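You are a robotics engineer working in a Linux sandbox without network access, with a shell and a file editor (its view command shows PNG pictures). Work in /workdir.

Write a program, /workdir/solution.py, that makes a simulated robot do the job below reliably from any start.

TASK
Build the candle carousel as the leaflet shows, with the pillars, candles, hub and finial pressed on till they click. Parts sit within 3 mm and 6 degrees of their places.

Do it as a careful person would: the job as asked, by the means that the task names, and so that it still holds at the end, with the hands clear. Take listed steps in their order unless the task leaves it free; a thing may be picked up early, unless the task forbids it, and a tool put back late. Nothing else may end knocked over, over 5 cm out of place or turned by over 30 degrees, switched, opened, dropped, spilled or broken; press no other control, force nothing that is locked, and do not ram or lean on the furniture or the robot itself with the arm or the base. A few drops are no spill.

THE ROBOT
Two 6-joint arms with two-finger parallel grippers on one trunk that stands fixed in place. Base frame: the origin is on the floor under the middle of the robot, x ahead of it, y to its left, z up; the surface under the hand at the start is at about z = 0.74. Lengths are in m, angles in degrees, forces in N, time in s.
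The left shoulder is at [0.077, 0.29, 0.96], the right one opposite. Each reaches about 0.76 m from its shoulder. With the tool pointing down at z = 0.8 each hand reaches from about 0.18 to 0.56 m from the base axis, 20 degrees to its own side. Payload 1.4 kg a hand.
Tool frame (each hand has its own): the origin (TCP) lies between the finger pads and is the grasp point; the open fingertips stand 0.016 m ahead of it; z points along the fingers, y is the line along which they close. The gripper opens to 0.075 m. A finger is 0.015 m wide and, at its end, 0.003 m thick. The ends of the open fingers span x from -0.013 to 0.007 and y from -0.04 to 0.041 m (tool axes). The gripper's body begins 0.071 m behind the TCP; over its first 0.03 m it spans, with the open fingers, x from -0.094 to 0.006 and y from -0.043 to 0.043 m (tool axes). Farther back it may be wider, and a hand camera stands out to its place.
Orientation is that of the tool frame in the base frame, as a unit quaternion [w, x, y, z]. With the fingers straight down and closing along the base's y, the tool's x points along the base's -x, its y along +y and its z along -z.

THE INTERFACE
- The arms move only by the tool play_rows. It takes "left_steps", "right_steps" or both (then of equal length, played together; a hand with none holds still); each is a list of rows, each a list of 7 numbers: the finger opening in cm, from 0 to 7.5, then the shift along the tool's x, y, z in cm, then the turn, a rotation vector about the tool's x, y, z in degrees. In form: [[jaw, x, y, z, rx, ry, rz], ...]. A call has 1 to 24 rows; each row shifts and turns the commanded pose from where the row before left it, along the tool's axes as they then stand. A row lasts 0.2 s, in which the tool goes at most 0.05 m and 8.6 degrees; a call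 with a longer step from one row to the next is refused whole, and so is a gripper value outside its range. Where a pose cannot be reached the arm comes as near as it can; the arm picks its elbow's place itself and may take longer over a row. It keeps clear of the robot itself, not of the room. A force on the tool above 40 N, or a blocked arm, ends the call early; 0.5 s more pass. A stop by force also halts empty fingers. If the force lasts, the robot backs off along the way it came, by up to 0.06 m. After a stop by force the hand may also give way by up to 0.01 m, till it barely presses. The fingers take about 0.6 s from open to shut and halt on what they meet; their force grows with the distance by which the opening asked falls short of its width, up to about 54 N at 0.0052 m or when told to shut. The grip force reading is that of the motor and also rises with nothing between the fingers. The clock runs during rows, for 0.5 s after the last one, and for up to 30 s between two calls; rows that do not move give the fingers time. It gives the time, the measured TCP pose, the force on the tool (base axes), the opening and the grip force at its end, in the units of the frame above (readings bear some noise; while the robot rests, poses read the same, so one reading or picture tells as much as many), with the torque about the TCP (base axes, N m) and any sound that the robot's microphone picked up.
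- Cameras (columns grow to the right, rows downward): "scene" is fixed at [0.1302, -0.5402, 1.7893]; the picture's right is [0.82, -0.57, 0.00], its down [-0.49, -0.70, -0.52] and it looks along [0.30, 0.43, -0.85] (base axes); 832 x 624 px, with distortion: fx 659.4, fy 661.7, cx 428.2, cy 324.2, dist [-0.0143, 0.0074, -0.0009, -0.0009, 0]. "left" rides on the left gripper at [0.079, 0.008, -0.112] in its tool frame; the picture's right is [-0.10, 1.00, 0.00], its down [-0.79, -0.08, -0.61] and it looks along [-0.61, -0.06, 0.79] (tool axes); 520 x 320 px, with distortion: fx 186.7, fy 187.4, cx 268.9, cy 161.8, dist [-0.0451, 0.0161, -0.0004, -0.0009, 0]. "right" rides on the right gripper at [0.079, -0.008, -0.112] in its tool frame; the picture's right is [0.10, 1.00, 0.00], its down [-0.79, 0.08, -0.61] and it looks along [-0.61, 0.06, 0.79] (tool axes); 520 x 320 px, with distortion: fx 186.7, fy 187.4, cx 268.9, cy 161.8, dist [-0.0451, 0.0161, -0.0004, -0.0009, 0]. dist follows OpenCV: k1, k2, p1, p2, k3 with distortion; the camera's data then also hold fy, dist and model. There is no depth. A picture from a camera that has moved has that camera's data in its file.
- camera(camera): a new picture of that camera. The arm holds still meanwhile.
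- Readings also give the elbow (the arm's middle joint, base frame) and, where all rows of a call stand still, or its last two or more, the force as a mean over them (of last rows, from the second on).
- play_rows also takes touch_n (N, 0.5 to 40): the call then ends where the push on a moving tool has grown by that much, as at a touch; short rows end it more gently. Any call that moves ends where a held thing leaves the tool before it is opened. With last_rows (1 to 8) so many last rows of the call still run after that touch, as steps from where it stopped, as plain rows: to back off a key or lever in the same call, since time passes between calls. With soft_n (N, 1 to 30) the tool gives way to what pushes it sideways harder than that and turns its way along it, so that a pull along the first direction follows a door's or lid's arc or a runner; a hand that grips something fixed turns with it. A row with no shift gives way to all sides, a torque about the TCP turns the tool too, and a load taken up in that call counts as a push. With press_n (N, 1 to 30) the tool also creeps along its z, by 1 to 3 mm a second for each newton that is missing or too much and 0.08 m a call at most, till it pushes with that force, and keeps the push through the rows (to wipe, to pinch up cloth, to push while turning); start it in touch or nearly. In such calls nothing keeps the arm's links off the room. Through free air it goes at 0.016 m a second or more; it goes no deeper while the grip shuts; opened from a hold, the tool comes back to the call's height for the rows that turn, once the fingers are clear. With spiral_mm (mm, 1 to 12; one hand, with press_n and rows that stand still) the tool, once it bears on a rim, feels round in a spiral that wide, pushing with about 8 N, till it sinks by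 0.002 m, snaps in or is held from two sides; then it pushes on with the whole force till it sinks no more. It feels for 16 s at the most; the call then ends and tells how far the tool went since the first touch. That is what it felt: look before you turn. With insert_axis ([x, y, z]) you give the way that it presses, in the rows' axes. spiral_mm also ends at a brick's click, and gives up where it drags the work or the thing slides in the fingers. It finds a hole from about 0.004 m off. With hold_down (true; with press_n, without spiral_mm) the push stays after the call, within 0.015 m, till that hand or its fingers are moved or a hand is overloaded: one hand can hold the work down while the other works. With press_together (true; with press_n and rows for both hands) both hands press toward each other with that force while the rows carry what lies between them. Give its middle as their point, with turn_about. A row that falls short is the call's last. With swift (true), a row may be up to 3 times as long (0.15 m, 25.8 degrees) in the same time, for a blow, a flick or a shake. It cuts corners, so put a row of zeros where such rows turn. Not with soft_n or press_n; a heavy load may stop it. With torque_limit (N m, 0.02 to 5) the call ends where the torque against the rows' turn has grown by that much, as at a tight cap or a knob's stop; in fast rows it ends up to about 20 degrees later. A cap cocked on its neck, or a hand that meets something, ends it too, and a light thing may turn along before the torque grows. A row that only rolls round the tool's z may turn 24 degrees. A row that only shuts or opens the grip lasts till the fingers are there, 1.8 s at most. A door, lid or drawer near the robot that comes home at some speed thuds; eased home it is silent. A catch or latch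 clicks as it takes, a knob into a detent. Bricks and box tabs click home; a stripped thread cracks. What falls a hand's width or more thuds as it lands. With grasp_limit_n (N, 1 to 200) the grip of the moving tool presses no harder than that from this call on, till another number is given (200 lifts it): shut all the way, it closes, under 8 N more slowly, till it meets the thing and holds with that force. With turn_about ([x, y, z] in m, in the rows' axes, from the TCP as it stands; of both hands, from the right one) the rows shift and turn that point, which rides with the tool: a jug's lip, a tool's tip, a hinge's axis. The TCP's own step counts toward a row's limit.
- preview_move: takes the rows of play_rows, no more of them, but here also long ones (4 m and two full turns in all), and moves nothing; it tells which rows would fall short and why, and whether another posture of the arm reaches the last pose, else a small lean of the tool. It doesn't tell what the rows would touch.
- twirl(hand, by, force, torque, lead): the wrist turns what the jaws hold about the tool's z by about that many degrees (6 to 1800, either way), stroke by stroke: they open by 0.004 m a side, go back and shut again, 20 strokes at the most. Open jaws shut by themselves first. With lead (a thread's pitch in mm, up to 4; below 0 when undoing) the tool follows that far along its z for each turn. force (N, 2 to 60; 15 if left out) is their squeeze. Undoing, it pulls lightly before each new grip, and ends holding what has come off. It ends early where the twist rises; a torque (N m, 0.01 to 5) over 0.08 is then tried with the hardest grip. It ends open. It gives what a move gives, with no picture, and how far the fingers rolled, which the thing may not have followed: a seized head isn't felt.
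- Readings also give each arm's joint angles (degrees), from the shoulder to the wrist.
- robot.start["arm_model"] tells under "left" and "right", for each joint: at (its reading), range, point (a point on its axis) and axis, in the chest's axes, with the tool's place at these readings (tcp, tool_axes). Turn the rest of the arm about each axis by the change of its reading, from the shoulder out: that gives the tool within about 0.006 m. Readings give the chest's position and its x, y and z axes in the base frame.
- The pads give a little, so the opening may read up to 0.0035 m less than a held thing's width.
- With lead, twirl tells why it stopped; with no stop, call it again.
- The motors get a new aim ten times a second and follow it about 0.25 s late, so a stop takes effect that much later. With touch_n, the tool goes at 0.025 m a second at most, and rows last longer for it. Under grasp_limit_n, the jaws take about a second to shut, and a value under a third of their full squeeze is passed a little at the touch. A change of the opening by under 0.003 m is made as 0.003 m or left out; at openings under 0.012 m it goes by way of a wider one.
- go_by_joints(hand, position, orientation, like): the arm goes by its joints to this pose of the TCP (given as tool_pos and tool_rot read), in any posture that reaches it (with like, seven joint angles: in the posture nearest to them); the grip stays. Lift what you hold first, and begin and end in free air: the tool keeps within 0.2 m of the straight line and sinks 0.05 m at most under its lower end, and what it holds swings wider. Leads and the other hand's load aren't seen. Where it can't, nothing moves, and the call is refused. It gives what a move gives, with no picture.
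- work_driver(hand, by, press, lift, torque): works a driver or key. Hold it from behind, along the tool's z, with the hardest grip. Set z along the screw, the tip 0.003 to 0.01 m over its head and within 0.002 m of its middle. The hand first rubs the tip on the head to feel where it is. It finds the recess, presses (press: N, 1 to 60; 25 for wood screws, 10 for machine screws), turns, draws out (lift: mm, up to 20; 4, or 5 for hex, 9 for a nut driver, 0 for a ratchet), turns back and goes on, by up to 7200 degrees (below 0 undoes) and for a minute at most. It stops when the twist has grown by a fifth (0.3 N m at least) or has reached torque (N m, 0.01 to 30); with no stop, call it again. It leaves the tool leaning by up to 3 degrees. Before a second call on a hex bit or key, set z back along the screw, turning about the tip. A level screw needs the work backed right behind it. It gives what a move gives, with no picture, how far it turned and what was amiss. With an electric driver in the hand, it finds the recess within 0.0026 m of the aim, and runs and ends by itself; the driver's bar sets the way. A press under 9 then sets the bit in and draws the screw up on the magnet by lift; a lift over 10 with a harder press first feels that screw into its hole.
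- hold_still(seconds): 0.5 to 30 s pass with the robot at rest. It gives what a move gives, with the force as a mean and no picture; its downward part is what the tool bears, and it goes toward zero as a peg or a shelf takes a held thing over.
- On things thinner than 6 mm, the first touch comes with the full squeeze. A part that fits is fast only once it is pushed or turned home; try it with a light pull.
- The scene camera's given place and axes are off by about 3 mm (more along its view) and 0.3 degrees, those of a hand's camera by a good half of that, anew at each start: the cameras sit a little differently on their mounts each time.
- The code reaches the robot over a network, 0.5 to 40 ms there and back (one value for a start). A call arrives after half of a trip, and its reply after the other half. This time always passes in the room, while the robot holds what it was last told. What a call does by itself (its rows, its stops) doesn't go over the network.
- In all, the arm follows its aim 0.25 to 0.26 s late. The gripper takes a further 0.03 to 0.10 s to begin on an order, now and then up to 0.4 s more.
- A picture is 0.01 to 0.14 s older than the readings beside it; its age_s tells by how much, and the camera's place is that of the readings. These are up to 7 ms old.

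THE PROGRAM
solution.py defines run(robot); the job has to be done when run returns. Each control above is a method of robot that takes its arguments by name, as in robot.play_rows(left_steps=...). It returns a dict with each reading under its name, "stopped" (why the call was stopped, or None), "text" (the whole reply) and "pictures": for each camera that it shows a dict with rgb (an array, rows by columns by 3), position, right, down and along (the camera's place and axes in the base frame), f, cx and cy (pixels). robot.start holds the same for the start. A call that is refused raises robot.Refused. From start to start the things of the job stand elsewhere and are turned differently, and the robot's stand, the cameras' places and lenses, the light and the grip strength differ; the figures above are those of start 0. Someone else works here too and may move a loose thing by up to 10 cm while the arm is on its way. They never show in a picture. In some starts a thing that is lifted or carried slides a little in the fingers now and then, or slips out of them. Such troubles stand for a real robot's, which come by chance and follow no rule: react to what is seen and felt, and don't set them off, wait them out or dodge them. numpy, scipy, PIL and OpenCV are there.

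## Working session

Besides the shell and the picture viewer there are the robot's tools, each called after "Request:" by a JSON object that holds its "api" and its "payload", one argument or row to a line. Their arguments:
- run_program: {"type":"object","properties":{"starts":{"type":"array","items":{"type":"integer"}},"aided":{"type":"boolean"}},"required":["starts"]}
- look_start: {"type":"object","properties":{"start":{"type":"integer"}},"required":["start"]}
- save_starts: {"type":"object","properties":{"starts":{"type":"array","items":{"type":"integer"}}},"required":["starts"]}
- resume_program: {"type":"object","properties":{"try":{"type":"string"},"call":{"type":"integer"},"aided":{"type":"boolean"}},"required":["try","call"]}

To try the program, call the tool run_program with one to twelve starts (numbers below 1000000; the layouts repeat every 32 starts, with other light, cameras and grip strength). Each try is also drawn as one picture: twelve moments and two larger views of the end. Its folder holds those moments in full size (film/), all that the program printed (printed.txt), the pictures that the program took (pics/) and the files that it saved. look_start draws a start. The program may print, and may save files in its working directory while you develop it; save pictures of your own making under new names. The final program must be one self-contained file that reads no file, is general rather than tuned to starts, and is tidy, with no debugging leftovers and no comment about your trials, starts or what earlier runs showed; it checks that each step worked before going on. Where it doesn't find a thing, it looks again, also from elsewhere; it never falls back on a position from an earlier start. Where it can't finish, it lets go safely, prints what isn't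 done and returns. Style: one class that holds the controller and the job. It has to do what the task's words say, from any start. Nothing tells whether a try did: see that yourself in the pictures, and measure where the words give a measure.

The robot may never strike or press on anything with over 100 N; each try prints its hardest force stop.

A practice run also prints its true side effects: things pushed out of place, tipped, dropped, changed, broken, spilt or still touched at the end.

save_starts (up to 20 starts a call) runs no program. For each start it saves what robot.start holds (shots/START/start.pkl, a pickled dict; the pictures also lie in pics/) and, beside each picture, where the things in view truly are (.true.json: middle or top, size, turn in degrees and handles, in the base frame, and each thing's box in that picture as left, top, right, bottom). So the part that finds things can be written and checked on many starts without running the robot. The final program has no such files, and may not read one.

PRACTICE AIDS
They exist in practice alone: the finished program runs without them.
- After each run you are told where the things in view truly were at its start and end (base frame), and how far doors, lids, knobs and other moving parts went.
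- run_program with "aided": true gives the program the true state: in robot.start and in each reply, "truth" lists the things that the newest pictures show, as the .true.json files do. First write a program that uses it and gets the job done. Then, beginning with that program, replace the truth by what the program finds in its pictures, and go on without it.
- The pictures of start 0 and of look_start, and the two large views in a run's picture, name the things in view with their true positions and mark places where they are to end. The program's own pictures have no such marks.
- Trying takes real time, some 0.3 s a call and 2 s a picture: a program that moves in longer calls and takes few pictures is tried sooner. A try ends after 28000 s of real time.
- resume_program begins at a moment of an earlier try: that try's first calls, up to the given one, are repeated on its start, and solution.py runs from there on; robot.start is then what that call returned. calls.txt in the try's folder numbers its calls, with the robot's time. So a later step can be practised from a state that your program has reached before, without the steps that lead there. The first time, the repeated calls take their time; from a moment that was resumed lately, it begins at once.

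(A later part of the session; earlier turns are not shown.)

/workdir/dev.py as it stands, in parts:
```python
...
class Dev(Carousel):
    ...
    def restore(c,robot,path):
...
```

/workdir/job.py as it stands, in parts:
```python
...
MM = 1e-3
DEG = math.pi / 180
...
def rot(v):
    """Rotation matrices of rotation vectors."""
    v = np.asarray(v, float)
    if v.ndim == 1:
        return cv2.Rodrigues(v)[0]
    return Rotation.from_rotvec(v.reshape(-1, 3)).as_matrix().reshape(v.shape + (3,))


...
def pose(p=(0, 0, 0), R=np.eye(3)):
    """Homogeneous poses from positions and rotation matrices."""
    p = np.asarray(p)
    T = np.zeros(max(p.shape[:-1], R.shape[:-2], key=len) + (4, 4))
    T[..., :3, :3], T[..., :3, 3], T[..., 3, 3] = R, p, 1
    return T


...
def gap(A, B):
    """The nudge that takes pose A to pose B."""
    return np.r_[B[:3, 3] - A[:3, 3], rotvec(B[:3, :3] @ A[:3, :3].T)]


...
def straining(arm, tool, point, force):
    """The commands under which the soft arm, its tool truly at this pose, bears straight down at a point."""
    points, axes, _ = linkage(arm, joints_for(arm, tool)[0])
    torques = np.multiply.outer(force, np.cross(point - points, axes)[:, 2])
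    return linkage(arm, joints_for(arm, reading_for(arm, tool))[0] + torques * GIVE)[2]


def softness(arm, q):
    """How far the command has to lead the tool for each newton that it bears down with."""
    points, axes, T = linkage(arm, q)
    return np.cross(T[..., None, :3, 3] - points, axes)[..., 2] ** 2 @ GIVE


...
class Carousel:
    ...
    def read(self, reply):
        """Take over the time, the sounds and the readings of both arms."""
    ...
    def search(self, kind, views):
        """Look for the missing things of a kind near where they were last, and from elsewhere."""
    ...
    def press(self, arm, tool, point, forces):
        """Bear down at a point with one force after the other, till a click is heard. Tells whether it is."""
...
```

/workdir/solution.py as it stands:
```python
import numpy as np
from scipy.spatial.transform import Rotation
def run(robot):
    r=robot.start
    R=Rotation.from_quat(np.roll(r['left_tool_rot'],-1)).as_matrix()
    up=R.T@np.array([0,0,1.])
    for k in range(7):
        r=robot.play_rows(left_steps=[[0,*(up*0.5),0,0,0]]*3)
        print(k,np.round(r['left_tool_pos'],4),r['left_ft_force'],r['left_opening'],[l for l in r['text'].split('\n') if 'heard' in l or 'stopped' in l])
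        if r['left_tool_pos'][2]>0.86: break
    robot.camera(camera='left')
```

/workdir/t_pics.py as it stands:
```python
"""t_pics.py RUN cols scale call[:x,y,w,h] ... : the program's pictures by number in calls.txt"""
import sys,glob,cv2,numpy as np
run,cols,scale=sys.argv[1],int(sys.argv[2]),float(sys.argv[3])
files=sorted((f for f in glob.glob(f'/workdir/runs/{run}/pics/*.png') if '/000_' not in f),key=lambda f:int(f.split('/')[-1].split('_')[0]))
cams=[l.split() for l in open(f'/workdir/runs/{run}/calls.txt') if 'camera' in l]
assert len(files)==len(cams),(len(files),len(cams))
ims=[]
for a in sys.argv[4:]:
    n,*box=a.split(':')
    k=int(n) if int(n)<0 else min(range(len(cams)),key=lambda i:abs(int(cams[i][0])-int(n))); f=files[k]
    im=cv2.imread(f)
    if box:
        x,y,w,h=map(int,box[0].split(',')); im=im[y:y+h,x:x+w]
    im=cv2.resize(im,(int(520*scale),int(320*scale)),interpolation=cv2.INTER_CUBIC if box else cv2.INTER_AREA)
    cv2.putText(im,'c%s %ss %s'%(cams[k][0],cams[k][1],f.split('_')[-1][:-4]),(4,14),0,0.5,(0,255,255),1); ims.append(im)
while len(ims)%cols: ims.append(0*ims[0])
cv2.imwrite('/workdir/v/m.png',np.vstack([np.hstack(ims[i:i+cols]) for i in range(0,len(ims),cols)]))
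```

Request:
{"api": "resume_program", "payload": {
  "try": "080_start116",
  "call": 403
}}

```text
start 116: the program ran to its end; ended at 693 s after 4 calls; force stops 0; side effects: carousel pillar2 is still touched; picture: runs/083_start116/film.png
truly, at the start (base frame, m): carousel base middle [0.513, 0.17, 0.756], turned -100.0 degrees; turntable middle [0.323, -0.274, 0.844], turned 156.0 degrees; fir tree middle [0.288, 0.192, 0.771], turned -16.0 degrees; fir tree middle [0.494, -0.012, 0.771], turned -174.0 degrees; fir tree middle [0.601, -0.018, 0.771], turned 168.0 degrees; three-armed yoke middle [0.704, -0.183, 0.752], turned 89.0 degrees; vane middle [0.332, 0.609, 0.747], turned 152.0 degrees; vane middle [0.409, 0.42, 0.755], turned 180.0 degrees; vane middle [0.39, 0.365, 0.767], turned 0.0 degrees; vane middle [0.54, 0.515, 0.767], turned 0.0 degrees; vane middle [0.604, 0.373, 0.747], turned 162.0 degrees; vane middle [0.485, 0.61, 0.747], turned 32.0 degrees; pillar middle [0.412, -0.026, 0.825], turned -96.0 degrees; candle middle [0.358, -0.021, 0.783], turned -96.0 degrees; pillar middle [0.407, -0.078, 0.825], turned -96.0 degrees; candle middle [0.353, -0.073, 0.783], turned -96.0 degrees
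truly, at the end (base frame, m): carousel base middle [0.51, 0.174, 0.756], turned -101.0 degrees; turntable middle [0.51, 0.174, 0.844], turned 92.0 degrees; fir tree middle [0.493, 0.203, 0.801], turned 30.0 degrees; fir tree middle [0.544, 0.175, 0.801], turned -39.0 degrees; fir tree middle [0.494, 0.144, 0.801], turned -58.0 degrees; three-armed yoke middle [0.704, -0.183, 0.752], turned 89.0 degrees; vane middle [0.332, 0.609, 0.747], turned 152.0 degrees; vane middle [0.409, 0.42, 0.755], turned 180.0 degrees; vane middle [0.39, 0.365, 0.767], turned 0.0 degrees; vane middle [0.54, 0.515, 0.767], turned 0.0 degrees; vane middle [0.604, 0.373, 0.747], turned 162.0 degrees; vane middle [0.485, 0.61, 0.747], turned 32.0 degrees; pillar middle [0.582, 0.16, 0.823], turned 148.0 degrees; candle middle [0.358, -0.021, 0.783], turned -96.0 degrees; pillar middle [0.418, -0.095, 0.825], turned -103.0 degrees; candle middle [0.353, -0.073, 0.783], turned -96.0 degrees
0 [0.4768 0.2538 0.8431] [0.6, 0.0, -1.2] 0.0153 []
1 [0.4764 0.2538 0.8576] [4.5, 2.6, -2.2] 0.0153 []
2 [0.4763 0.2537 0.8724] [0.3, 0.2, -1.8] 0.0153 []
```

```bash
cd /workdir && sed -n 1,200p src/f_control.py; sed -n 50,70p dev.py
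```

```text
from e_body import *
# ---------------------------------------------------------------- the controller and the job

TOUCHING = np.array([20, 20, 7.5])     # force readings that the joints' friction does not explain
MOST_LEAD = 0.228                    # of the command over the tool, beyond which the arm counts as blocked
SHUTTING = 6.0                       # seconds in which wide jaws come down and close gently on a vane
POKE, REGRIP = 60 * DEG, 4.0     # the rotor's turn by one poke, and the cost of gripping anew
RISKS = ((150 * DEG, 2), (80 * DEG, 7))     # of laying a vane where it would stray if it crept round so far
NEAR = 0.25                          # how far a part may be from another and still be in a hand's way
SURVEY = ((0.22, 0.12), (0.1, 0.1), (0.12, 0.44), (0.36, 0.42))     # from the table's near edge and to the side
KIT = {"leaflet": 1, "base": 1, "tray": 1, "rack": 1, "yoke": 1, "turntable": 1, "block": 1, "hub": 1, "pillar": 3,
       "candle": 3, "vane": 6, "tree": 3, "finial": 1}


class Trouble(Exception):
    """A step that did not work as planned."""


@dataclass(eq=False)
class Arm:
    name: str
    foot: np.ndarray
    hand: Frame                 # anchored at the reading
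    camera: Frame
    fingers: list
    command: np.ndarray
    jaw: float = WIDE
    opening: float = WIDE
    joints: np.ndarray = None
    force: np.ndarray = None
    load: Frame = None
    wish: Place = None          # where the load is to go
    sure: bool = True           # how the load sits
    misfits: int = 0            # how often in a row its camera has not borne the estimate out


@dataclass(order=True)
class Sighting:
    """A pose that a picture suggests for a thing, with the share of its edges that are seen there."""
    merit: float = 0
    share: float = 0
    T: np.ndarray = field(default=None, compare=False)
    holder: Frame = field(default=None, compare=False)
    size: int = field(default=0, compare=False)
    hits: float = field(default=0, compare=False)


@dataclass
class Station:
    """A place for a part after a turn of the rotor, with the cost and the tool's pose there by arm and grip."""
    place: Place
    turn: float
    penalty: float
    costs: np.ndarray
    tools: np.ndarray


@dataclass(eq=False)
class Move:
    """One carry of a part to a place, after a turn of the rotor, or a touch with a fingertip.

    `hold` is the tool's pose: for a carry in the part's frame, for a touch in the room.
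    """
    cost: float = np.inf
    part: Frame = None
    arm: Arm = None
    grip: Grip = None
    hold: np.ndarray = None
    place: Place = None
    turn: float = 0.0

    def __lt__(self, other):
        return self.cost < other.cost


class Carousel:
    """Finds the kit's parts, builds the carousel from them and checks each step."""

    def __init__(self, robot):
        self.robot = robot
        self.state, self.covariance, self.used = np.zeros(330), np.zeros((330, 330)), 0
        self.things, self.robot_parts = [], [Frame(pose(), None, "trunk", TRUNK_SHAPE)]
        self.snaps, self.pops = 0, 0
        self.arms = [self.make_arm(name, robot.start) for name in HANDS]
        self.scene = self.track(Frame(camera_pose(robot.start["pictures"]["scene"])), spread(3, 0.3, 4))
        self.casts = {name: table_colour(picture["rgb"]) for name, picture in robot.start["pictures"].items()}
        self.kit = [Frame(pose(), None, kind, SHAPES[kind]) for kind, count in KIT.items() for _ in range(count)]
        self.table, self.rng = np.array([(0.35, -0.5), (0.8, 0.6)]), np.random.default_rng(0)
        self.tried = []
        self.probe, self.fallen, self.restless, self.served, self.homes = Frame(pose()), set(), set(), set(), set()
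        self.pressings, self.patience, self.setbacks, self.attempt, self.failures = {}, 40, 0, pose(), []
        self.surveys, self.inspected, self.time, self.rates = 0, False, robot.start["t"], {}
        self.seats = {kind: [Place(self.first(host), at, depth, force) for at in poses]
                      for kind, (host, poses, depth, force) in SEATS.items()}
        self.read(robot.start)

    def first(self, kind):
        return next(thing for thing in self.kit if thing.kind == kind)

    def riders(self, thing):
        """The thing and the known things that move with it."""
        return [rider for rider in self.things if any(frame is thing for frame, _, _ in lineage(rider))]

    def other(self, arm):
        return self.arms[1 - self.arms.index(arm)]

    def make_arm(self, name, start):
        reading = tool_pose(start, name)
        hand = Frame(reading)
        camera = Frame(inv(reading) @ camera_pose(start["pictures"][name]), hand)
        fingers = [Frame(pose(), hand, "finger", shape) for shape in FINGER_SHAPES]
        self.robot_parts += fingers + [Frame(pose(), hand, "palm", PALM_SHAPE)]
        foot = np.add(start["chest position"], start["arm_model"][name]["point"][0])
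        return self.unlearn(Arm(name, foot, hand, camera, fingers, reading))

    # ------------------------------------------------------------ the joint estimate

    def track(self, frame, deviations):
        """Let the frame's error start afresh at zero with these standard deviations."""
        if not len(frame.rows):
            frame.rows = np.arange(self.used, self.used + len(deviations))
            frame.error, frame.basis = self.state[self.used:self.used + len(deviations)], np.eye(6, len(deviations))
            self.used += len(deviations)
        frame.error[:] = self.covariance[frame.rows] = self.covariance[:, frame.rows] = 0
        self.loosen(frame, deviations)
        return frame

    def unlearn(self, arm):
        """Let the errors of an arm and its camera be as little known as they are at the start."""
        self.track(arm.hand, ARM_SPREAD)
        self.track(arm.camera, spread(1.8, 0.2))
        arm.hand.error[6:10], arm.misfits = SAG, 0
        return arm

    def loosen(self, frame, deviations):
        self.covariance[frame.rows, frame.rows] += deviations ** 2

    def assume(self, thing, T, parent, deviations, pivot=None):
        """Take the thing to have pose T and to move with that parent; it may be turned about its pivot."""
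        thing.parent, thing.anchor = parent, T if parent is None else inv(parent.T) @ T
        self.track(thing, deviations)
        thing.basis[:3, 3:] = skew(thing.anchor[:3, :3] @ (thing.shape.centre if pivot is None else pivot))

    def doubt(self, frame):
        """Standard deviations of the frame's pose in its parent."""
        return np.sqrt(np.diag(frame.basis @ self.covariance[np.ix_(frame.rows, frame.rows)] @ frame.basis.T))

    def fit(self, view, wanted, free, reaches, prior=None):
        """Move the free frames till the wanted things' outlines lie on the picture's edges.

        Returns the outlines, and the rows and information with which `learn` narrows the covariance.
        """
        rows = np.concatenate([frame.rows for frame in free])
        prior = self.state.copy() if prior is None else prior
        spread_of, found, information = self.covariance[np.ix_(rows, rows)], [], np.zeros((len(rows), len(rows)))
        for stage, reach in enumerate(reaches):
            if stage % 2 == 0:
                found = outlines(view, wanted, self.things + self.robot_parts, reach=reach)
            for _ in range(2 if found else 0):
                rates, offsets, trust = edge_equations(found, free, reach)
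                drift = (self.state - prior)[rows]
                offsets = offsets + rates @ drift
                for scale in (reach, 0.5 * reach, max(0.6, 0.3 * reach)):
                    weight = trust / (1 + ((offsets - rates @ drift) / scale) ** 2) ** 2 / max(1, reach / 2) ** 2
                    information = rates.T @ (rates * weight[:, None])
                    gain = np.linalg.solve(np.eye(len(rows)) + information @ spread_of, rates.T @ (weight * offsets))
                    drift = spread_of @ gain
                self.state[:] = prior + self.covariance[:, rows] @ gain
        for outline in found:
            match(outline, 1.5)
        return found, (rows, information)

    def learn(self, rows, information):
        columns = self.covariance[:, rows]
        self.covariance -= columns @ np.linalg.solve(np.eye(len(rows)) + information @ columns[rows],
                                                     information) @ columns.T
        self.covariance = (self.covariance + self.covariance.T) / 2

    # ------------------------------------------------------------ moving

    def listen(self, reply):
        """Count the fits that have been heard to click home or to pop out."""
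        heard = "".join(reply.get("text", "").split("heard:")[1:])
        self.snaps += heard.count("snap") + heard.count("click")
        self.pops += heard.count("pop")
        return reply

    def read(self, reply):
        """Take over the time, the sounds and the readings of both arms."""
        self.listen(reply)
        self.rates = {vane: rate for vane, rate in self.rates.items() if vane in self.adrift()}
        self.creep(reply["t"] - self.time)
        self.time = reply["t"]
        for arm in self.arms:
            joints = np.delete(reply[arm.name + "_joint angles"], 2) * DEG
            if arm.joints is not None:
                rows, kept = arm.hand.rows[-6:], math.exp(-np.linalg.norm(joints - arm.joints) / (25 * DEG))
                self.state[rows] *= kept
                self.covariance[rows] *= kept
                self.covariance[:, rows] *= kept
def _shapes(): return {**SHAPES,'f0':FINGER_SHAPES[0],'f1':FINGER_SHAPES[1],'palm':PALM_SHAPE,'trunk':TRUNK_SHAPE}
class Halt(Exception): pass
MAXTROUBLE,MAXREAL,STOPAT=36,3600,()
class Dev(Carousel):
    def checkpoint(s,name):
        d={k:v for k,v in s.__dict__.items() if k not in('robot','f','last','survey','tried')}; d['tried']=[]; d['calls']=s.robot.calls
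        _P(open(f'{name}.ck','wb')).dump(d); s.p('CHECKPOINT',name,'call',s.robot.calls,'real %.0f robot %.0f'%(time.time()-s.t0,s.robot.spent))
    @classmethod
    def restore(c,robot,path):
        s=c.__new__(c); s.__dict__.update(_U(open(path,'rb')).load()); s.robot=Counted(robot); s.robot.calls=s.calls; s.troubles=0; s.__dict__.setdefault('setbacks',0)
        if 'pressings' not in s.__dict__:
            s.pressings={t:(.1 if t.kind=='pillar' else 1.5) for t in s.kit if t.seat}
            for k,(h,ps,dp,f) in SEATS.items():
                for p,at in zip(s.seats[k],ps): p.at,p.depth,p.force=at,dp,f; p.__dict__.pop('clicks',None)
        s.__dict__.setdefault('snaps',s.__dict__.get('clicks',0)); s.__dict__.setdefault('pops',0); s.__dict__.setdefault('served',set()); s.__dict__.setdefault('patience',15)
        for a in s.arms: a.force=np.zeros(3); a.__dict__.setdefault('sure',True); a.__dict__.setdefault('misfits',0)
        if not any(t.kind=='trunk' for t in s.robot_parts): s.robot_parts.append(Frame(pose(),None,'trunk',TRUNK_SHAPE))
        s.__dict__.setdefault('casts',dict.fromkeys(('scene','left','right'),np.array([115.,130,106])))
        for k,v in dict(rates={},surveys=int(s.__dict__.get('surveyed',1)),inspected=False,time=0,restless=set(),homes=set(),attempt=pose(),failures=[]).items(): s.__dict__.setdefault(k,v)
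        for k,(h,ps,dp,f) in SEATS.items():
            for p,at in zip(s.seats[k],ps): p.at,p.depth,p.force=at,dp,f
```

```bash
cd /workdir && sed -n 1,92p src/a2_kinematics.py
```

```text
from a_geometry import *
# ---------------------------------------------------------------- arm kinematics

SIDE = {"left": -1, "right": 1}
SHOULDER = np.array([0.0201, 0, 0.0409])                    # from the first joint
UPPER_ARM, FOREARM, WRIST_LINK = 0.264, np.array([0.245, 0, 0.06]), 0.0741
WRIST_TO_TCP = np.array([0.0441, 0, 0.1663])                # tool axes
FLANGE_TO_TOOL = np.array([[0, 0, 1], [0, 1, 0], [-1, 0, 0.0]])
JOINT_RANGE = np.array([(-110, 110), (-30, 118), (2, 175), (-88, 88), (2, 178), (-118, 118)]) * DEG
STOPS = 2 * DEG     # how far beyond the range of its readings a joint truly ends


def linkage(arm, q):
    """Points and axes of the six joints, and the tool's pose, for an array of joint angles."""
    side, q = SIDE[arm.name], np.moveaxis(q, -1, 0)
    turret = about(Z, side * q[0])
    upper = turret @ about(Y, q[1])
    fore = upper @ about(Y, q[2] - math.pi / 2)
    link = fore @ about(Y, q[3])
    wrist = link @ about(Z, -side * (q[4] - math.pi / 2))
    tool = wrist @ about(X, side * q[5]) @ FLANGE_TO_TOOL
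    shoulder = arm.foot + turret @ SHOULDER
    elbow = shoulder + UPPER_ARM * upper[..., 2]
    knuckle = elbow + fore @ FOREARM
    centre = knuckle + WRIST_LINK * link[..., 0]
    points = np.stack([arm.foot + 0 * centre, shoulder, elbow, knuckle, centre, centre], -2)
    axes = np.stack([side * turret[..., 2], *[turret[..., 1]] * 3, -side * link[..., 2], side * wrist[..., 0]], -2)
    return points, axes, pose(centre + tool @ WRIST_TO_TCP, tool)


def joints_for(arm, T):
    """Joint angles for an array of tool poses, and how far (rad) they stay from limits and full stretch."""
    side = SIDE[arm.name]
    centre = T[..., :3, 3] - T[..., :3, :3] @ WRIST_TO_TCP - arm.foot
    heading = np.arctan2(centre[..., 1], centre[..., 0])
    M = about(Z, -heading) @ T[..., :3, :3] @ FLANGE_TO_TOOL.T
    pitch, swivel = np.arctan2(-M[..., 2, 0], M[..., 0, 0]), np.arcsin(np.clip(M[..., 1, 0], -1, 1))
    roll = np.arctan2(-M[..., 1, 2], M[..., 1, 1])
    out = np.hypot(centre[..., 0], centre[..., 1]) - SHOULDER[0] - WRIST_LINK * np.cos(pitch)
    up = centre[..., 2] - SHOULDER[2] + WRIST_LINK * np.sin(pitch)
    length, kink = np.linalg.norm(FOREARM), math.atan2(FOREARM[2], FOREARM[0])
    cosine = (out ** 2 + up ** 2 - UPPER_ARM ** 2 - length ** 2) / (2 * UPPER_ARM * length)
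    bend = np.arccos(np.clip(cosine, -1, 1))
    q2 = np.arctan2(out, up) - np.arctan2(length * np.sin(bend), UPPER_ARM + length * np.cos(bend))
    q3 = bend + kink
    q = np.stack([side * heading, q2, q3, pitch - q2 - q3 + math.pi / 2, math.pi / 2 - side * swivel, side * roll], -1)
    low, high = JOINT_RANGE.T
    offsets = arm.hand.error[:6]
    room = np.minimum(q - np.maximum(low, low - STOPS - offsets), np.minimum(high, high + STOPS - offsets) - q).min(-1)
    return q, np.minimum(room, np.where(cosine < 1, 0.5 * (bend - 12 * DEG), -cosine))


# The readings miss joint offsets, sag under the arm's weight, offsets of tool and foot, and a passing slack.
LINK_MASSES = ((2, 0.65), (3, 0.6), (4, 0.35), (5, 0.7))     # the joint at which each lies, kg
SAG = np.array([0, 0, 0.5, 1.0]) * DEG                      # per N m, joints 2 to 5
SLACK = np.r_[[0.7 * MM] * 3, [0.25 * DEG] * 3]
ARM_SPREAD = np.r_[np.array([1, 1, 1, 2.5, 2.5, 2.5]) * DEG, np.array([0.15, 0.2, 1, 1.5]) * DEG,
                   [1.5 * MM] * 3, [0.5 * DEG] * 3, [5 * MM] * 3, [0.4 * DEG] * 3, SLACK]


def error_basis(arm, q):
    """How each of the errors above nudges the tool at these joint angles."""
    points, axes, T = linkage(arm, q)
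    tcp, R = T[..., :3, 3], T[..., :3, :3]
    jacobian = np.concatenate([np.cross(axes, tcp[..., None, :] - points), axes], -1).swapaxes(-1, -2)
    centres = np.concatenate([points[..., :5, :], (tcp - R @ [0.044, 0, 0.1])[..., None, :]], -2)
    torque = sum((np.cross(centres[..., at, None, :] - points, -9.81 * mass * Z) * axes).sum(-1) * (np.arange(6) < at)
                 for at, mass in LINK_MASSES)
    tool, foot, same = (np.tile(np.eye(6), q.shape[:-1] + (1, 1)) for _ in range(3))
    tool[..., :3, :3] = tool[..., 3:, 3:] = R
    foot[..., :3, 3:] = -skew(tcp - arm.foot)
    return np.concatenate([jacobian, (jacobian * torque[..., None, :])[..., 1:5], tool, foot, same], -1)


def reading_for(arm, T):
    """What the arm reads when its tool truly has the poses T."""
    reading = T
    for _ in range(2):
        reading = nudged(T, -error_basis(arm, joints_for(arm, reading)[0]) @ arm.hand.error)
    return reading


def leeway(arm, T):
    """How far (rad) the arm stays from its limits and from full stretch when its tool truly has the poses T."""
    return np.minimum(joints_for(arm, reading_for(arm, T))[1], joints_for(arm, T)[1] + 4 * DEG)


GIVE = np.array([0.75, 0.75, 0.75, 6.3, 6.3, 6.3]) * DEG     # of the soft joints, per N m


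def straining(arm, tool, point, force):
    """The commands under which the soft arm, its tool truly at this pose, bears straight down at a point."""
```

```bash
cd /workdir && grep CHECKPOINT runs/078_start308/log.txt | head -9; sed -n 200,262p src/f_control.py
```

```text
[0] CHECKPOINT c0 call 0 real 0 robot 0
[60] CHECKPOINT c26 call 26 real 59 robot 23
[102] CHECKPOINT c62 call 62 real 100 robot 46
[143] CHECKPOINT c96 call 96 real 137 robot 66
[181] CHECKPOINT c131 call 131 real 168 robot 84
[218] CHECKPOINT c160 call 160 real 208 robot 102
[271] CHECKPOINT c199 call 199 real 258 robot 130
[321] CHECKPOINT c232 call 232 real 307 robot 159
[370] CHECKPOINT c267 call 267 real 347 robot 189
                self.covariance[:, rows] *= kept
                self.covariance[rows, rows] += (1 - kept ** 2) * SLACK ** 2
            arm.joints, arm.opening, arm.force = joints, reply[arm.name + "_opening"], reply[arm.name + "_ft_force"]
            arm.hand.anchor, arm.hand.basis = tool_pose(reply, arm.name), error_basis(arm, joints)
            for finger, sign in zip(arm.fingers, (1, -1)):
                finger.anchor = pose(sign * arm.opening / 2 * Y)

    def adrift(self):
        """The vanes on the table that have moved lately and may go on creeping."""
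        return [vane for vane in self.loose("vane") if vane in self.restless and not vane.parent]

    def creep(self, seconds):
        """Take the creeping vanes to go on for so long."""
        for vane, rate in self.rates.items():
            vane.anchor = crept(vane.anchor, rate * seconds)

    def play(self, arm, targets, firm=False, **options):
        """Command the tool through these poses, one row each where they are near enough.

        Tells whether the arm could follow; a stop by force is a trouble unless the move is meant to be firm.
        """
        targets = [T for start, end in zip([arm.command, *targets], targets) for T in line(start, end, 0.048)]
        for first in range(0, len(targets), 24):
            rows, command = [], arm.command
            for T in targets[first:first + 24]:
                step = inv(command) @ T
                row = np.r_[100 * arm.jaw, 100 * step[:3, 3], rotvec(step[:3, :3]) / DEG].round(2)
                command = command @ pose(row[1:4] / 100, rot(row[4:] * DEG))
                rows.append(row.tolist())
            try:
                reply = self.robot.play_rows(**{arm.name + "_steps": rows}, **options)
            except self.robot.Refused as refusal:
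                raise Trouble(f"a move was refused: {refusal}") from refusal
            self.read(reply)
            held_up = reply["stopped"] or "out of reach" in reply["text"]
            arm.command = self.halted(arm, reply["text"]) if held_up else command
            if arm.load and arm.opening < EMPTY:
                raise Trouble(f"the {arm.load.kind} slipped out")
            if reply["stopped"] and not firm:
                raise Trouble(f"the {arm.name} arm was stopped")
            if held_up:
                return False
        return True

    def halted(self, arm, text):
        """Where the command stands once a move is cut short; a wrist joint may truly end before the command does."""
        q = arm.joints.copy()
        for k in range(3, 6):
            if f"joint {k + 1} at its end" in text:
                q[k] = JOINT_RANGE[k, int(q[k] > JOINT_RANGE[k].mean())]
        return linkage(arm, q)[2] @ inv(linkage(arm, arm.joints)[2]) @ arm.hand.anchor

    def pause(self, seconds):
        self.read(self.robot.hold_still(seconds=seconds))

    def glide(self, arm, goal, stride=0.012, **options):
        """Move the tool straight to a true pose."""
        return self.play(arm, line(arm.command, reading_for(arm, goal), stride), **options)

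    def set_jaw(self, arm, jaw, **options):
        arm.jaw = min(jaw, WIDE)
        self.play(arm, [arm.command], firm=True, **options)
```

```bash
cd /workdir && cat > exp_r.py <<'E'
import sys; sys.path.insert(0,'/workdir')
import os
os.environ['OMP_NUM_THREADS']=os.environ['OPENBLAS_NUM_THREADS']='1'
from dev import *
def run(robot):
    s=Dev.restore(robot,'/workdir/runs/078_start308/c232.ck'); s.verbose=False
    arm=s.arms[0]; s.rates={}; s.read(robot.start); arm.jaw=0; arm.load=None
    tool=arm.hand.T; point=tool[:3,3]-0.085*Z
    print('tool',tool[:3,3].round(4),tool[:3,2].round(2),'soft',softness(arm,arm.joints)/MM)
    arm.command=straining(arm,tool,point,-0.7)
    def go(tag,T,f):
        n=s.snaps,s.pops; r=s.press(arm,T,point,[f])
        print(tag,f,'snaps',s.snaps-n[0],'pops',s.pops-n[1],(gap(tool,arm.hand.T)*np.r_[[1e3]*3,[57.3]*3]).round(1),arm.opening); return r
    if go('same',tool,25): return
    for name,v in (('rx+',X),('rx-',-X),('ry+',Y),('ry-',-Y)):
        R=rot(v*2*DEG); T=pose(point)@pose(R=R)@pose(-point)@tool
        if go(name,T,21): return
    for name,v in (('x+',X),('x-',-X),('y+',Y),('y-',-Y)):
        if go(name,pose(v*6*MM)@tool,21): return
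    go('hard',tool,28)
E
cp exp_r.py solution.py
```

```text
(no output)
```

Request:
{"api": "resume_program", "payload": {
  "try": "080_start116",
  "call": 403,
  "aided": true
}}

```text
start 116: the program ran to its end; ended at 741 s after 10 calls; force stops 0; side effects: carousel pillar2 is still touched; picture: runs/084_start116/film.png
truly, at the start (base frame, m): carousel base middle [0.513, 0.17, 0.756], turned -100.0 degrees; turntable middle [0.323, -0.274, 0.844], turned 156.0 degrees; fir tree middle [0.288, 0.192, 0.771], turned -16.0 degrees; fir tree middle [0.494, -0.012, 0.771], turned -174.0 degrees; fir tree middle [0.601, -0.018, 0.771], turned 168.0 degrees; three-armed yoke middle [0.704, -0.183, 0.752], turned 89.0 degrees; vane middle [0.332, 0.609, 0.747], turned 152.0 degrees; vane middle [0.409, 0.42, 0.755], turned 180.0 degrees; vane middle [0.39, 0.365, 0.767], turned 0.0 degrees; vane middle [0.54, 0.515, 0.767], turned 0.0 degrees; vane middle [0.604, 0.373, 0.747], turned 162.0 degrees; vane middle [0.485, 0.61, 0.747], turned 32.0 degrees; pillar middle [0.412, -0.026, 0.825], turned -96.0 degrees; candle middle [0.358, -0.021, 0.783], turned -96.0 degrees; pillar middle [0.407, -0.078, 0.825], turned -96.0 degrees; candle middle [0.353, -0.073, 0.783], turned -96.0 degrees
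truly, at the end (base frame, m): carousel base middle [0.51, 0.174, 0.756], turned -101.0 degrees; turntable middle [0.51, 0.174, 0.844], turned 92.0 degrees; fir tree middle [0.492, 0.203, 0.801], turned 30.0 degrees; fir tree middle [0.544, 0.175, 0.801], turned -39.0 degrees; fir tree middle [0.494, 0.144, 0.801], turned -58.0 degrees; three-armed yoke middle [0.704, -0.183, 0.752], turned 89.0 degrees; vane middle [0.332, 0.609, 0.747], turned 152.0 degrees; vane middle [0.409, 0.42, 0.755], turned 180.0 degrees; vane middle [0.39, 0.365, 0.767], turned 0.0 degrees; vane middle [0.54, 0.515, 0.767], turned 0.0 degrees; vane middle [0.604, 0.373, 0.747], turned 162.0 degrees; vane middle [0.485, 0.61, 0.747], turned 32.0 degrees; pillar middle [0.582, 0.16, 0.823], turned 148.0 degrees; candle middle [0.358, -0.021, 0.783], turned -96.0 degrees; pillar middle [0.418, -0.095, 0.825], turned -103.0 degrees; candle middle [0.353, -0.073, 0.783], turned -96.0 degrees
tool [0.5 0.3 0.8] [ 0.1 -0.8 -0.6] soft 4.807123707845527
same 25 snaps 0 pops 0 [ 0.4  0.3  0.7 -0.  -0.1  0.1] 0.0153
rx+ 21 snaps 0 pops 0 [ 0.5 -0.9  0.3  1.4 -0.2  0.7] 0.0153
rx- 21 snaps 0 pops 0 [-0.1  3.5  1.5 -1.7 -0.3  0.1] 0.0153
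ry+ 21 snaps 0 pops 0 [ 2.5  1.   0.3 -0.4  2.   0.4] 0.0153
ry- 21 snaps 0 pops 0 [-2.9  0.2  0.4 -0.2 -2.   0.3] 0.0153
x+ 21 snaps 0 pops 0 [ 1.9  1.1  0.8 -0.1  0.9  0.1] 0.0153
x- 21 snaps 0 pops 0 [-2.5  2.1  0.  -0.  -1.3  0.5] 0.0153
y+ 21 snaps 0 pops 0 [-0.   3.6  1.2 -0.6 -0.1 -0. ] 0.0153
y- 21 snaps 0 pops 0 [ 0.3 -1.5  0.2  0.2  0.1  0.8] 0.0153
hard 28 snaps 0 pops 0 [ 0.2 -0.   0.7  0.  -0.1  0.2] 0.0153
```

```bash
cd /workdir && python3 t_pics.py 080_start116 3 1 367:380,120,260,160 370 372 381 387:200,0,260,160 413:200,20,260,160 349:130,80,260,160 406:130,20,260,160 327; grep -n -i "pillar" src/b2_parts.py src/b_shapes.py src/d2_detect.py src/g_find.py src/e2_grips.py; sed -n 79,92p src/g_find.py
```

```text
src/b2_parts.py:7:PILLAR_SPOTS = [tuple(polar(73.2, a + 90 * DEG)[:2]) for a in THIRDS]
src/b2_parts.py:20:    for pillar, cup, tree in zip(PILLAR_SPOTS, CUP_SPOTS, TREE_SPOTS):
src/b2_parts.py:21:        base += round_hole(15.7, 4.9, pillar) + round_hole(29.5, 6.7, cup)
src/b2_parts.py:23:        yoke += lathe([(0, 14), (9.7, 14)], BROWN, pillar) + round_hole(9.7, 5.7, pillar)
src/b2_parts.py:37:        "pillar": make_shape(lathe([(0, 4.4), (8.5, 4.4), (8.5, 8.9), (15, 8.9, RED), (18.8, 8.9), (24, 8.9), (28, 6.5),
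src/d2_detect.py:37:    "turntable": [(0, 25), (0, 0)], "tree": [(0, 0), (0, 97.5), (0, 60)], "pillar": [(0, 90)], "candle": [(0, 90)],
src/d2_detect.py:42:           for kind, rows, z in (("pillar", (-55, 55), 10), ("tree", (-55, 55), 10.7), ("candle", (0,), 6))}
src/d2_detect.py:186:PERCHING = ("vane", "tree", "pillar", "candle", "finial", "hub")
src/g_find.py:127:            caged = thing.kind in ("tree", "pillar") and self.first("yoke").seat
src/e2_grips.py:58:    "pillar": (grips_at((0, 0, 85), 15.8, 3) + grips_at((0, 0, 110), 16.5, 3, 0.3) + grips_at((0, 0, 78), 16.4, 12, 1)
src/e2_grips.py:136:         "pillar": ("base", spots(PILLAR_SPOTS, 6.6), 8.8 * MM, 13),
src/e2_grips.py:143:# In pressings that a part which has clicked is taken to have had; pillars come loose soonest.
src/e2_grips.py:144:TRUST = {"pillar": 0.1, "candle": 4.5, "hub": 3.5, "finial": 3.5}
src/e2_grips.py:151:           "tree": [(0, 0, 15, 8), (0, 0, 30, 4), (0, 0, 37, 6)], "pillar": [(0, 0, z, 4) for z in (25, 75, 125)],
src/e2_grips.py:156:SOCKET_DEPTHS = {"pillar": 8.5 * MM, "tree": 8.6 * MM, "candle": 13 * MM, "turntable": 23 * MM, "vane": 12 * MM}
src/e2_grips.py:158:STANDS = {"turntable": [(0, 25, 3)], "tree": [(0, 97.5, 1)], "pillar": [(0, 90, 3)], "candle": [(0, 0, 1), (0, 90, 3)],
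src/e2_grips.py:164:# Poses of a pillar that serves as a rake, with its foot at the origin and leaning toward x.
        if best.share < 0.3:
            return best
        rivals = [best.T @ spin(turn * DEG) for turn in TURNS.get(kind, ())]
        if kind == "vane" and kind in self.fallen and holder is None and canvas.view.camera is not self.scene:
            rivals.append(turned_over(best.T))
        return max([best] + [self.sight(canvas, rival, holder, size) for rival in rivals])

    def sockets(self, kind, ignored=None):
        """The free holes for things of a kind in the holders that they come in."""
        places = [Place(holder, at, SOCKET_DEPTHS[kind]) for name, at in SOCKETS.get(kind, []) for holder in self.things
                  if holder.kind == name]
        taken = [thing.T[:3, 3] for thing in self.things if thing.parent is not None and thing is not ignored]
        return [place for place in places if all(np.linalg.norm(place.T[:3, 3] - point) > 8 * MM for point in taken)]
```

View /workdir/v/m.png

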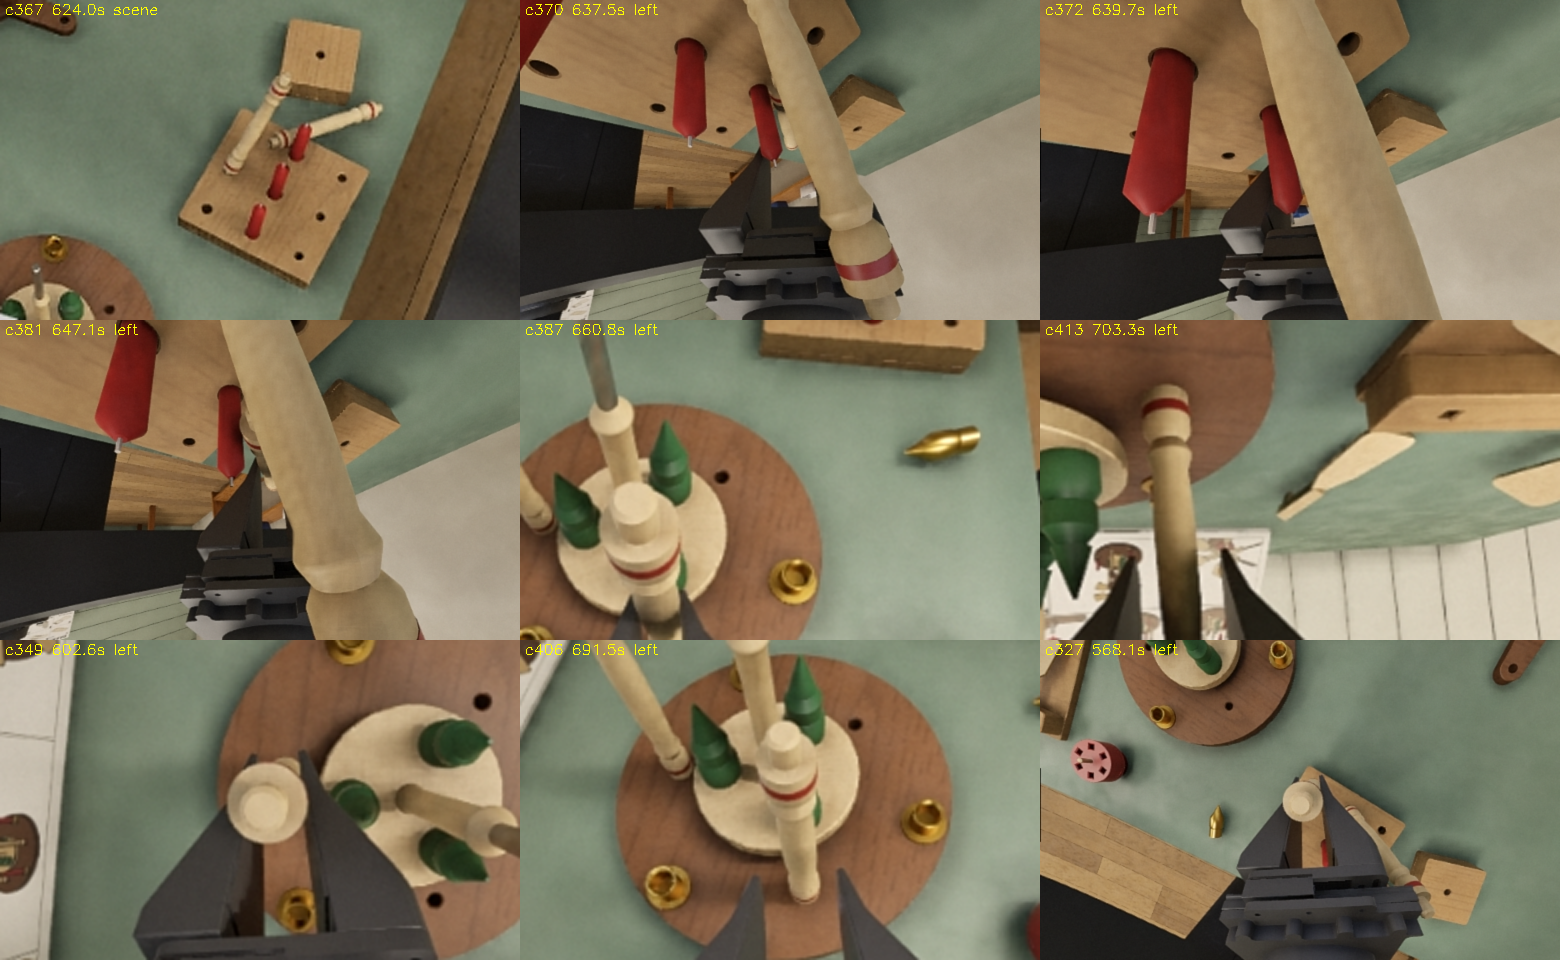

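```bash
cd /workdir && sed -n 34,54p src/b2_parts.py; grep -n "SYMMETRY\b.*=\|^KEYED\|^TURNS" -A2 src/*.py; ls start0/pics; python3 - <<'E'
import glob,re
for f in sorted(glob.glob('/workdir/runs/0[4-7]*_start*/log.txt')):
    t=open(f).read()
    L=[l for l in t.split('\n') if re.search(r'SIGHT pillar .* new',l) and int(l[1:l.index(']')])>100]
    if L: print(f.split('/')[3],len(L),L[0][:100])
E
```

```text
        "turntable": make_shape(turntable, spacing=2),
        "tree": make_shape(lathe([(0, 3.5, BROWN), (8.6, 3.5), (8.6, 12.9), (19.7, 12.9), (26.5, 8.5), (26.5, 10.8),
                                  (35.5, 10.8), (42.6, 4.6), (42.6, 7.8), (63.5, 0.3)], GREEN)),
        "pillar": make_shape(lathe([(0, 4.4), (8.5, 4.4), (8.5, 8.9), (15, 8.9, RED), (18.8, 8.9), (24, 8.9), (28, 6.5),
                                    (33.5, 8.6), (39, 7), (75, 8.2), (111, 7), (116.5, 8.6), (122, 6.5), (126.3, 8.9),
                                    (131, 8.9, RED), (134.9, 8.9), (140, 8.9), (140, 4.6), (149.5, 4.6)], PALE)),
        "candle": make_shape(lathe([(0, 6.9), (67, 6.9), (71.5, 3.5)], RED)),
        "yoke": make_shape(yoke, [prism([(17, 0), (14, 73.2), (-14, 73.2), (-17, 0)], 0, 9.7, BROWN, spin(a))
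                                  for a in THIRDS], 2),
        "hub": make_shape(lathe([(0, 19.8), (11.8, 19.8), (11.8, 27.8), (29.2, 27.8), (29.2, 2.9, TAN),
                                 (40.7, 2.9)], RED),
                          [square_hole(29.2, 4.1, spin(a) @ pose((18.9, 0, 0))) for a in SIXTHS]),
        "vane": make_shape([], [box(-3.3, 3.3, -3.3, 3.3, -12, 0, PALE), box(-4.5, 42.3, -4.9, 4.9, 0, 10.7, PALE),
                                blade]),
        "leaflet": make_shape([], [box(0, 2, -210, 210, 0, 297, PAPER, pose(R=about(Y, 30 * DEG))),
                                   box(0, 188, -210, 210, 0, 1, PAPER)], 6),
        "finial": make_shape(lathe([(0, 7.8), (12, 7.8), (17, 9.3), (23, 9.3), (31, 6.5), (46, 0.4)], BRASS)),
    }


SHAPES = kit_shapes()
src/d2_detect.py:14:SYMMETRY = {"vane": ALL_ROUND[:1], "yoke": THIRDS, "base": THIRDS, "turntable": THIRDS, "hub": SIXTHS,
src/d2_detect.py-15-            "tray": ALL_ROUND[::12], "block": ALL_ROUND[::6], "rack": ALL_ROUND[::12], "leaflet": ALL_ROUND[:1]}
src/d2_detect.py-16-
--
src/d2_detect.py:187:TURNS = {"base": np.arange(8, 120, 8), "tray": [90], "rack": [90], "turntable": np.arange(15, 120, 15), "hub": [20, 40]}
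src/d2_detect.py-188-
src/d2_detect.py-189-
--
src/e2_grips.py:9:KEYED = {kind: SYMMETRY[kind] for kind in ("vane", "yoke")}     # the other parts fit however they are spun
src/e2_grips.py-10-
src/e2_grips.py-11-
000_left.json
000_left.png
000_right.json
000_right.png
000_scene.json
000_scene.png
064_start208 1 [226]    SIGHT pillar 0.76 new [ 601.6 -378.9  753.3] False 
069_start213 1 [110]    SIGHT pillar 1.12 new [ 341.7 -219.3  749.8] True 
072_start238 3 [136]    SIGHT pillar 0.90 new [ 458.1 -193.3  749.8] True 
073_start238 1 [547]    SIGHT pillar 0.82 new [ 457.8 -193.6  749.5] True 
078_start313 1 [358]    SIGHT pillar 1.16 new [520.  -43.1 747.4] False 
```

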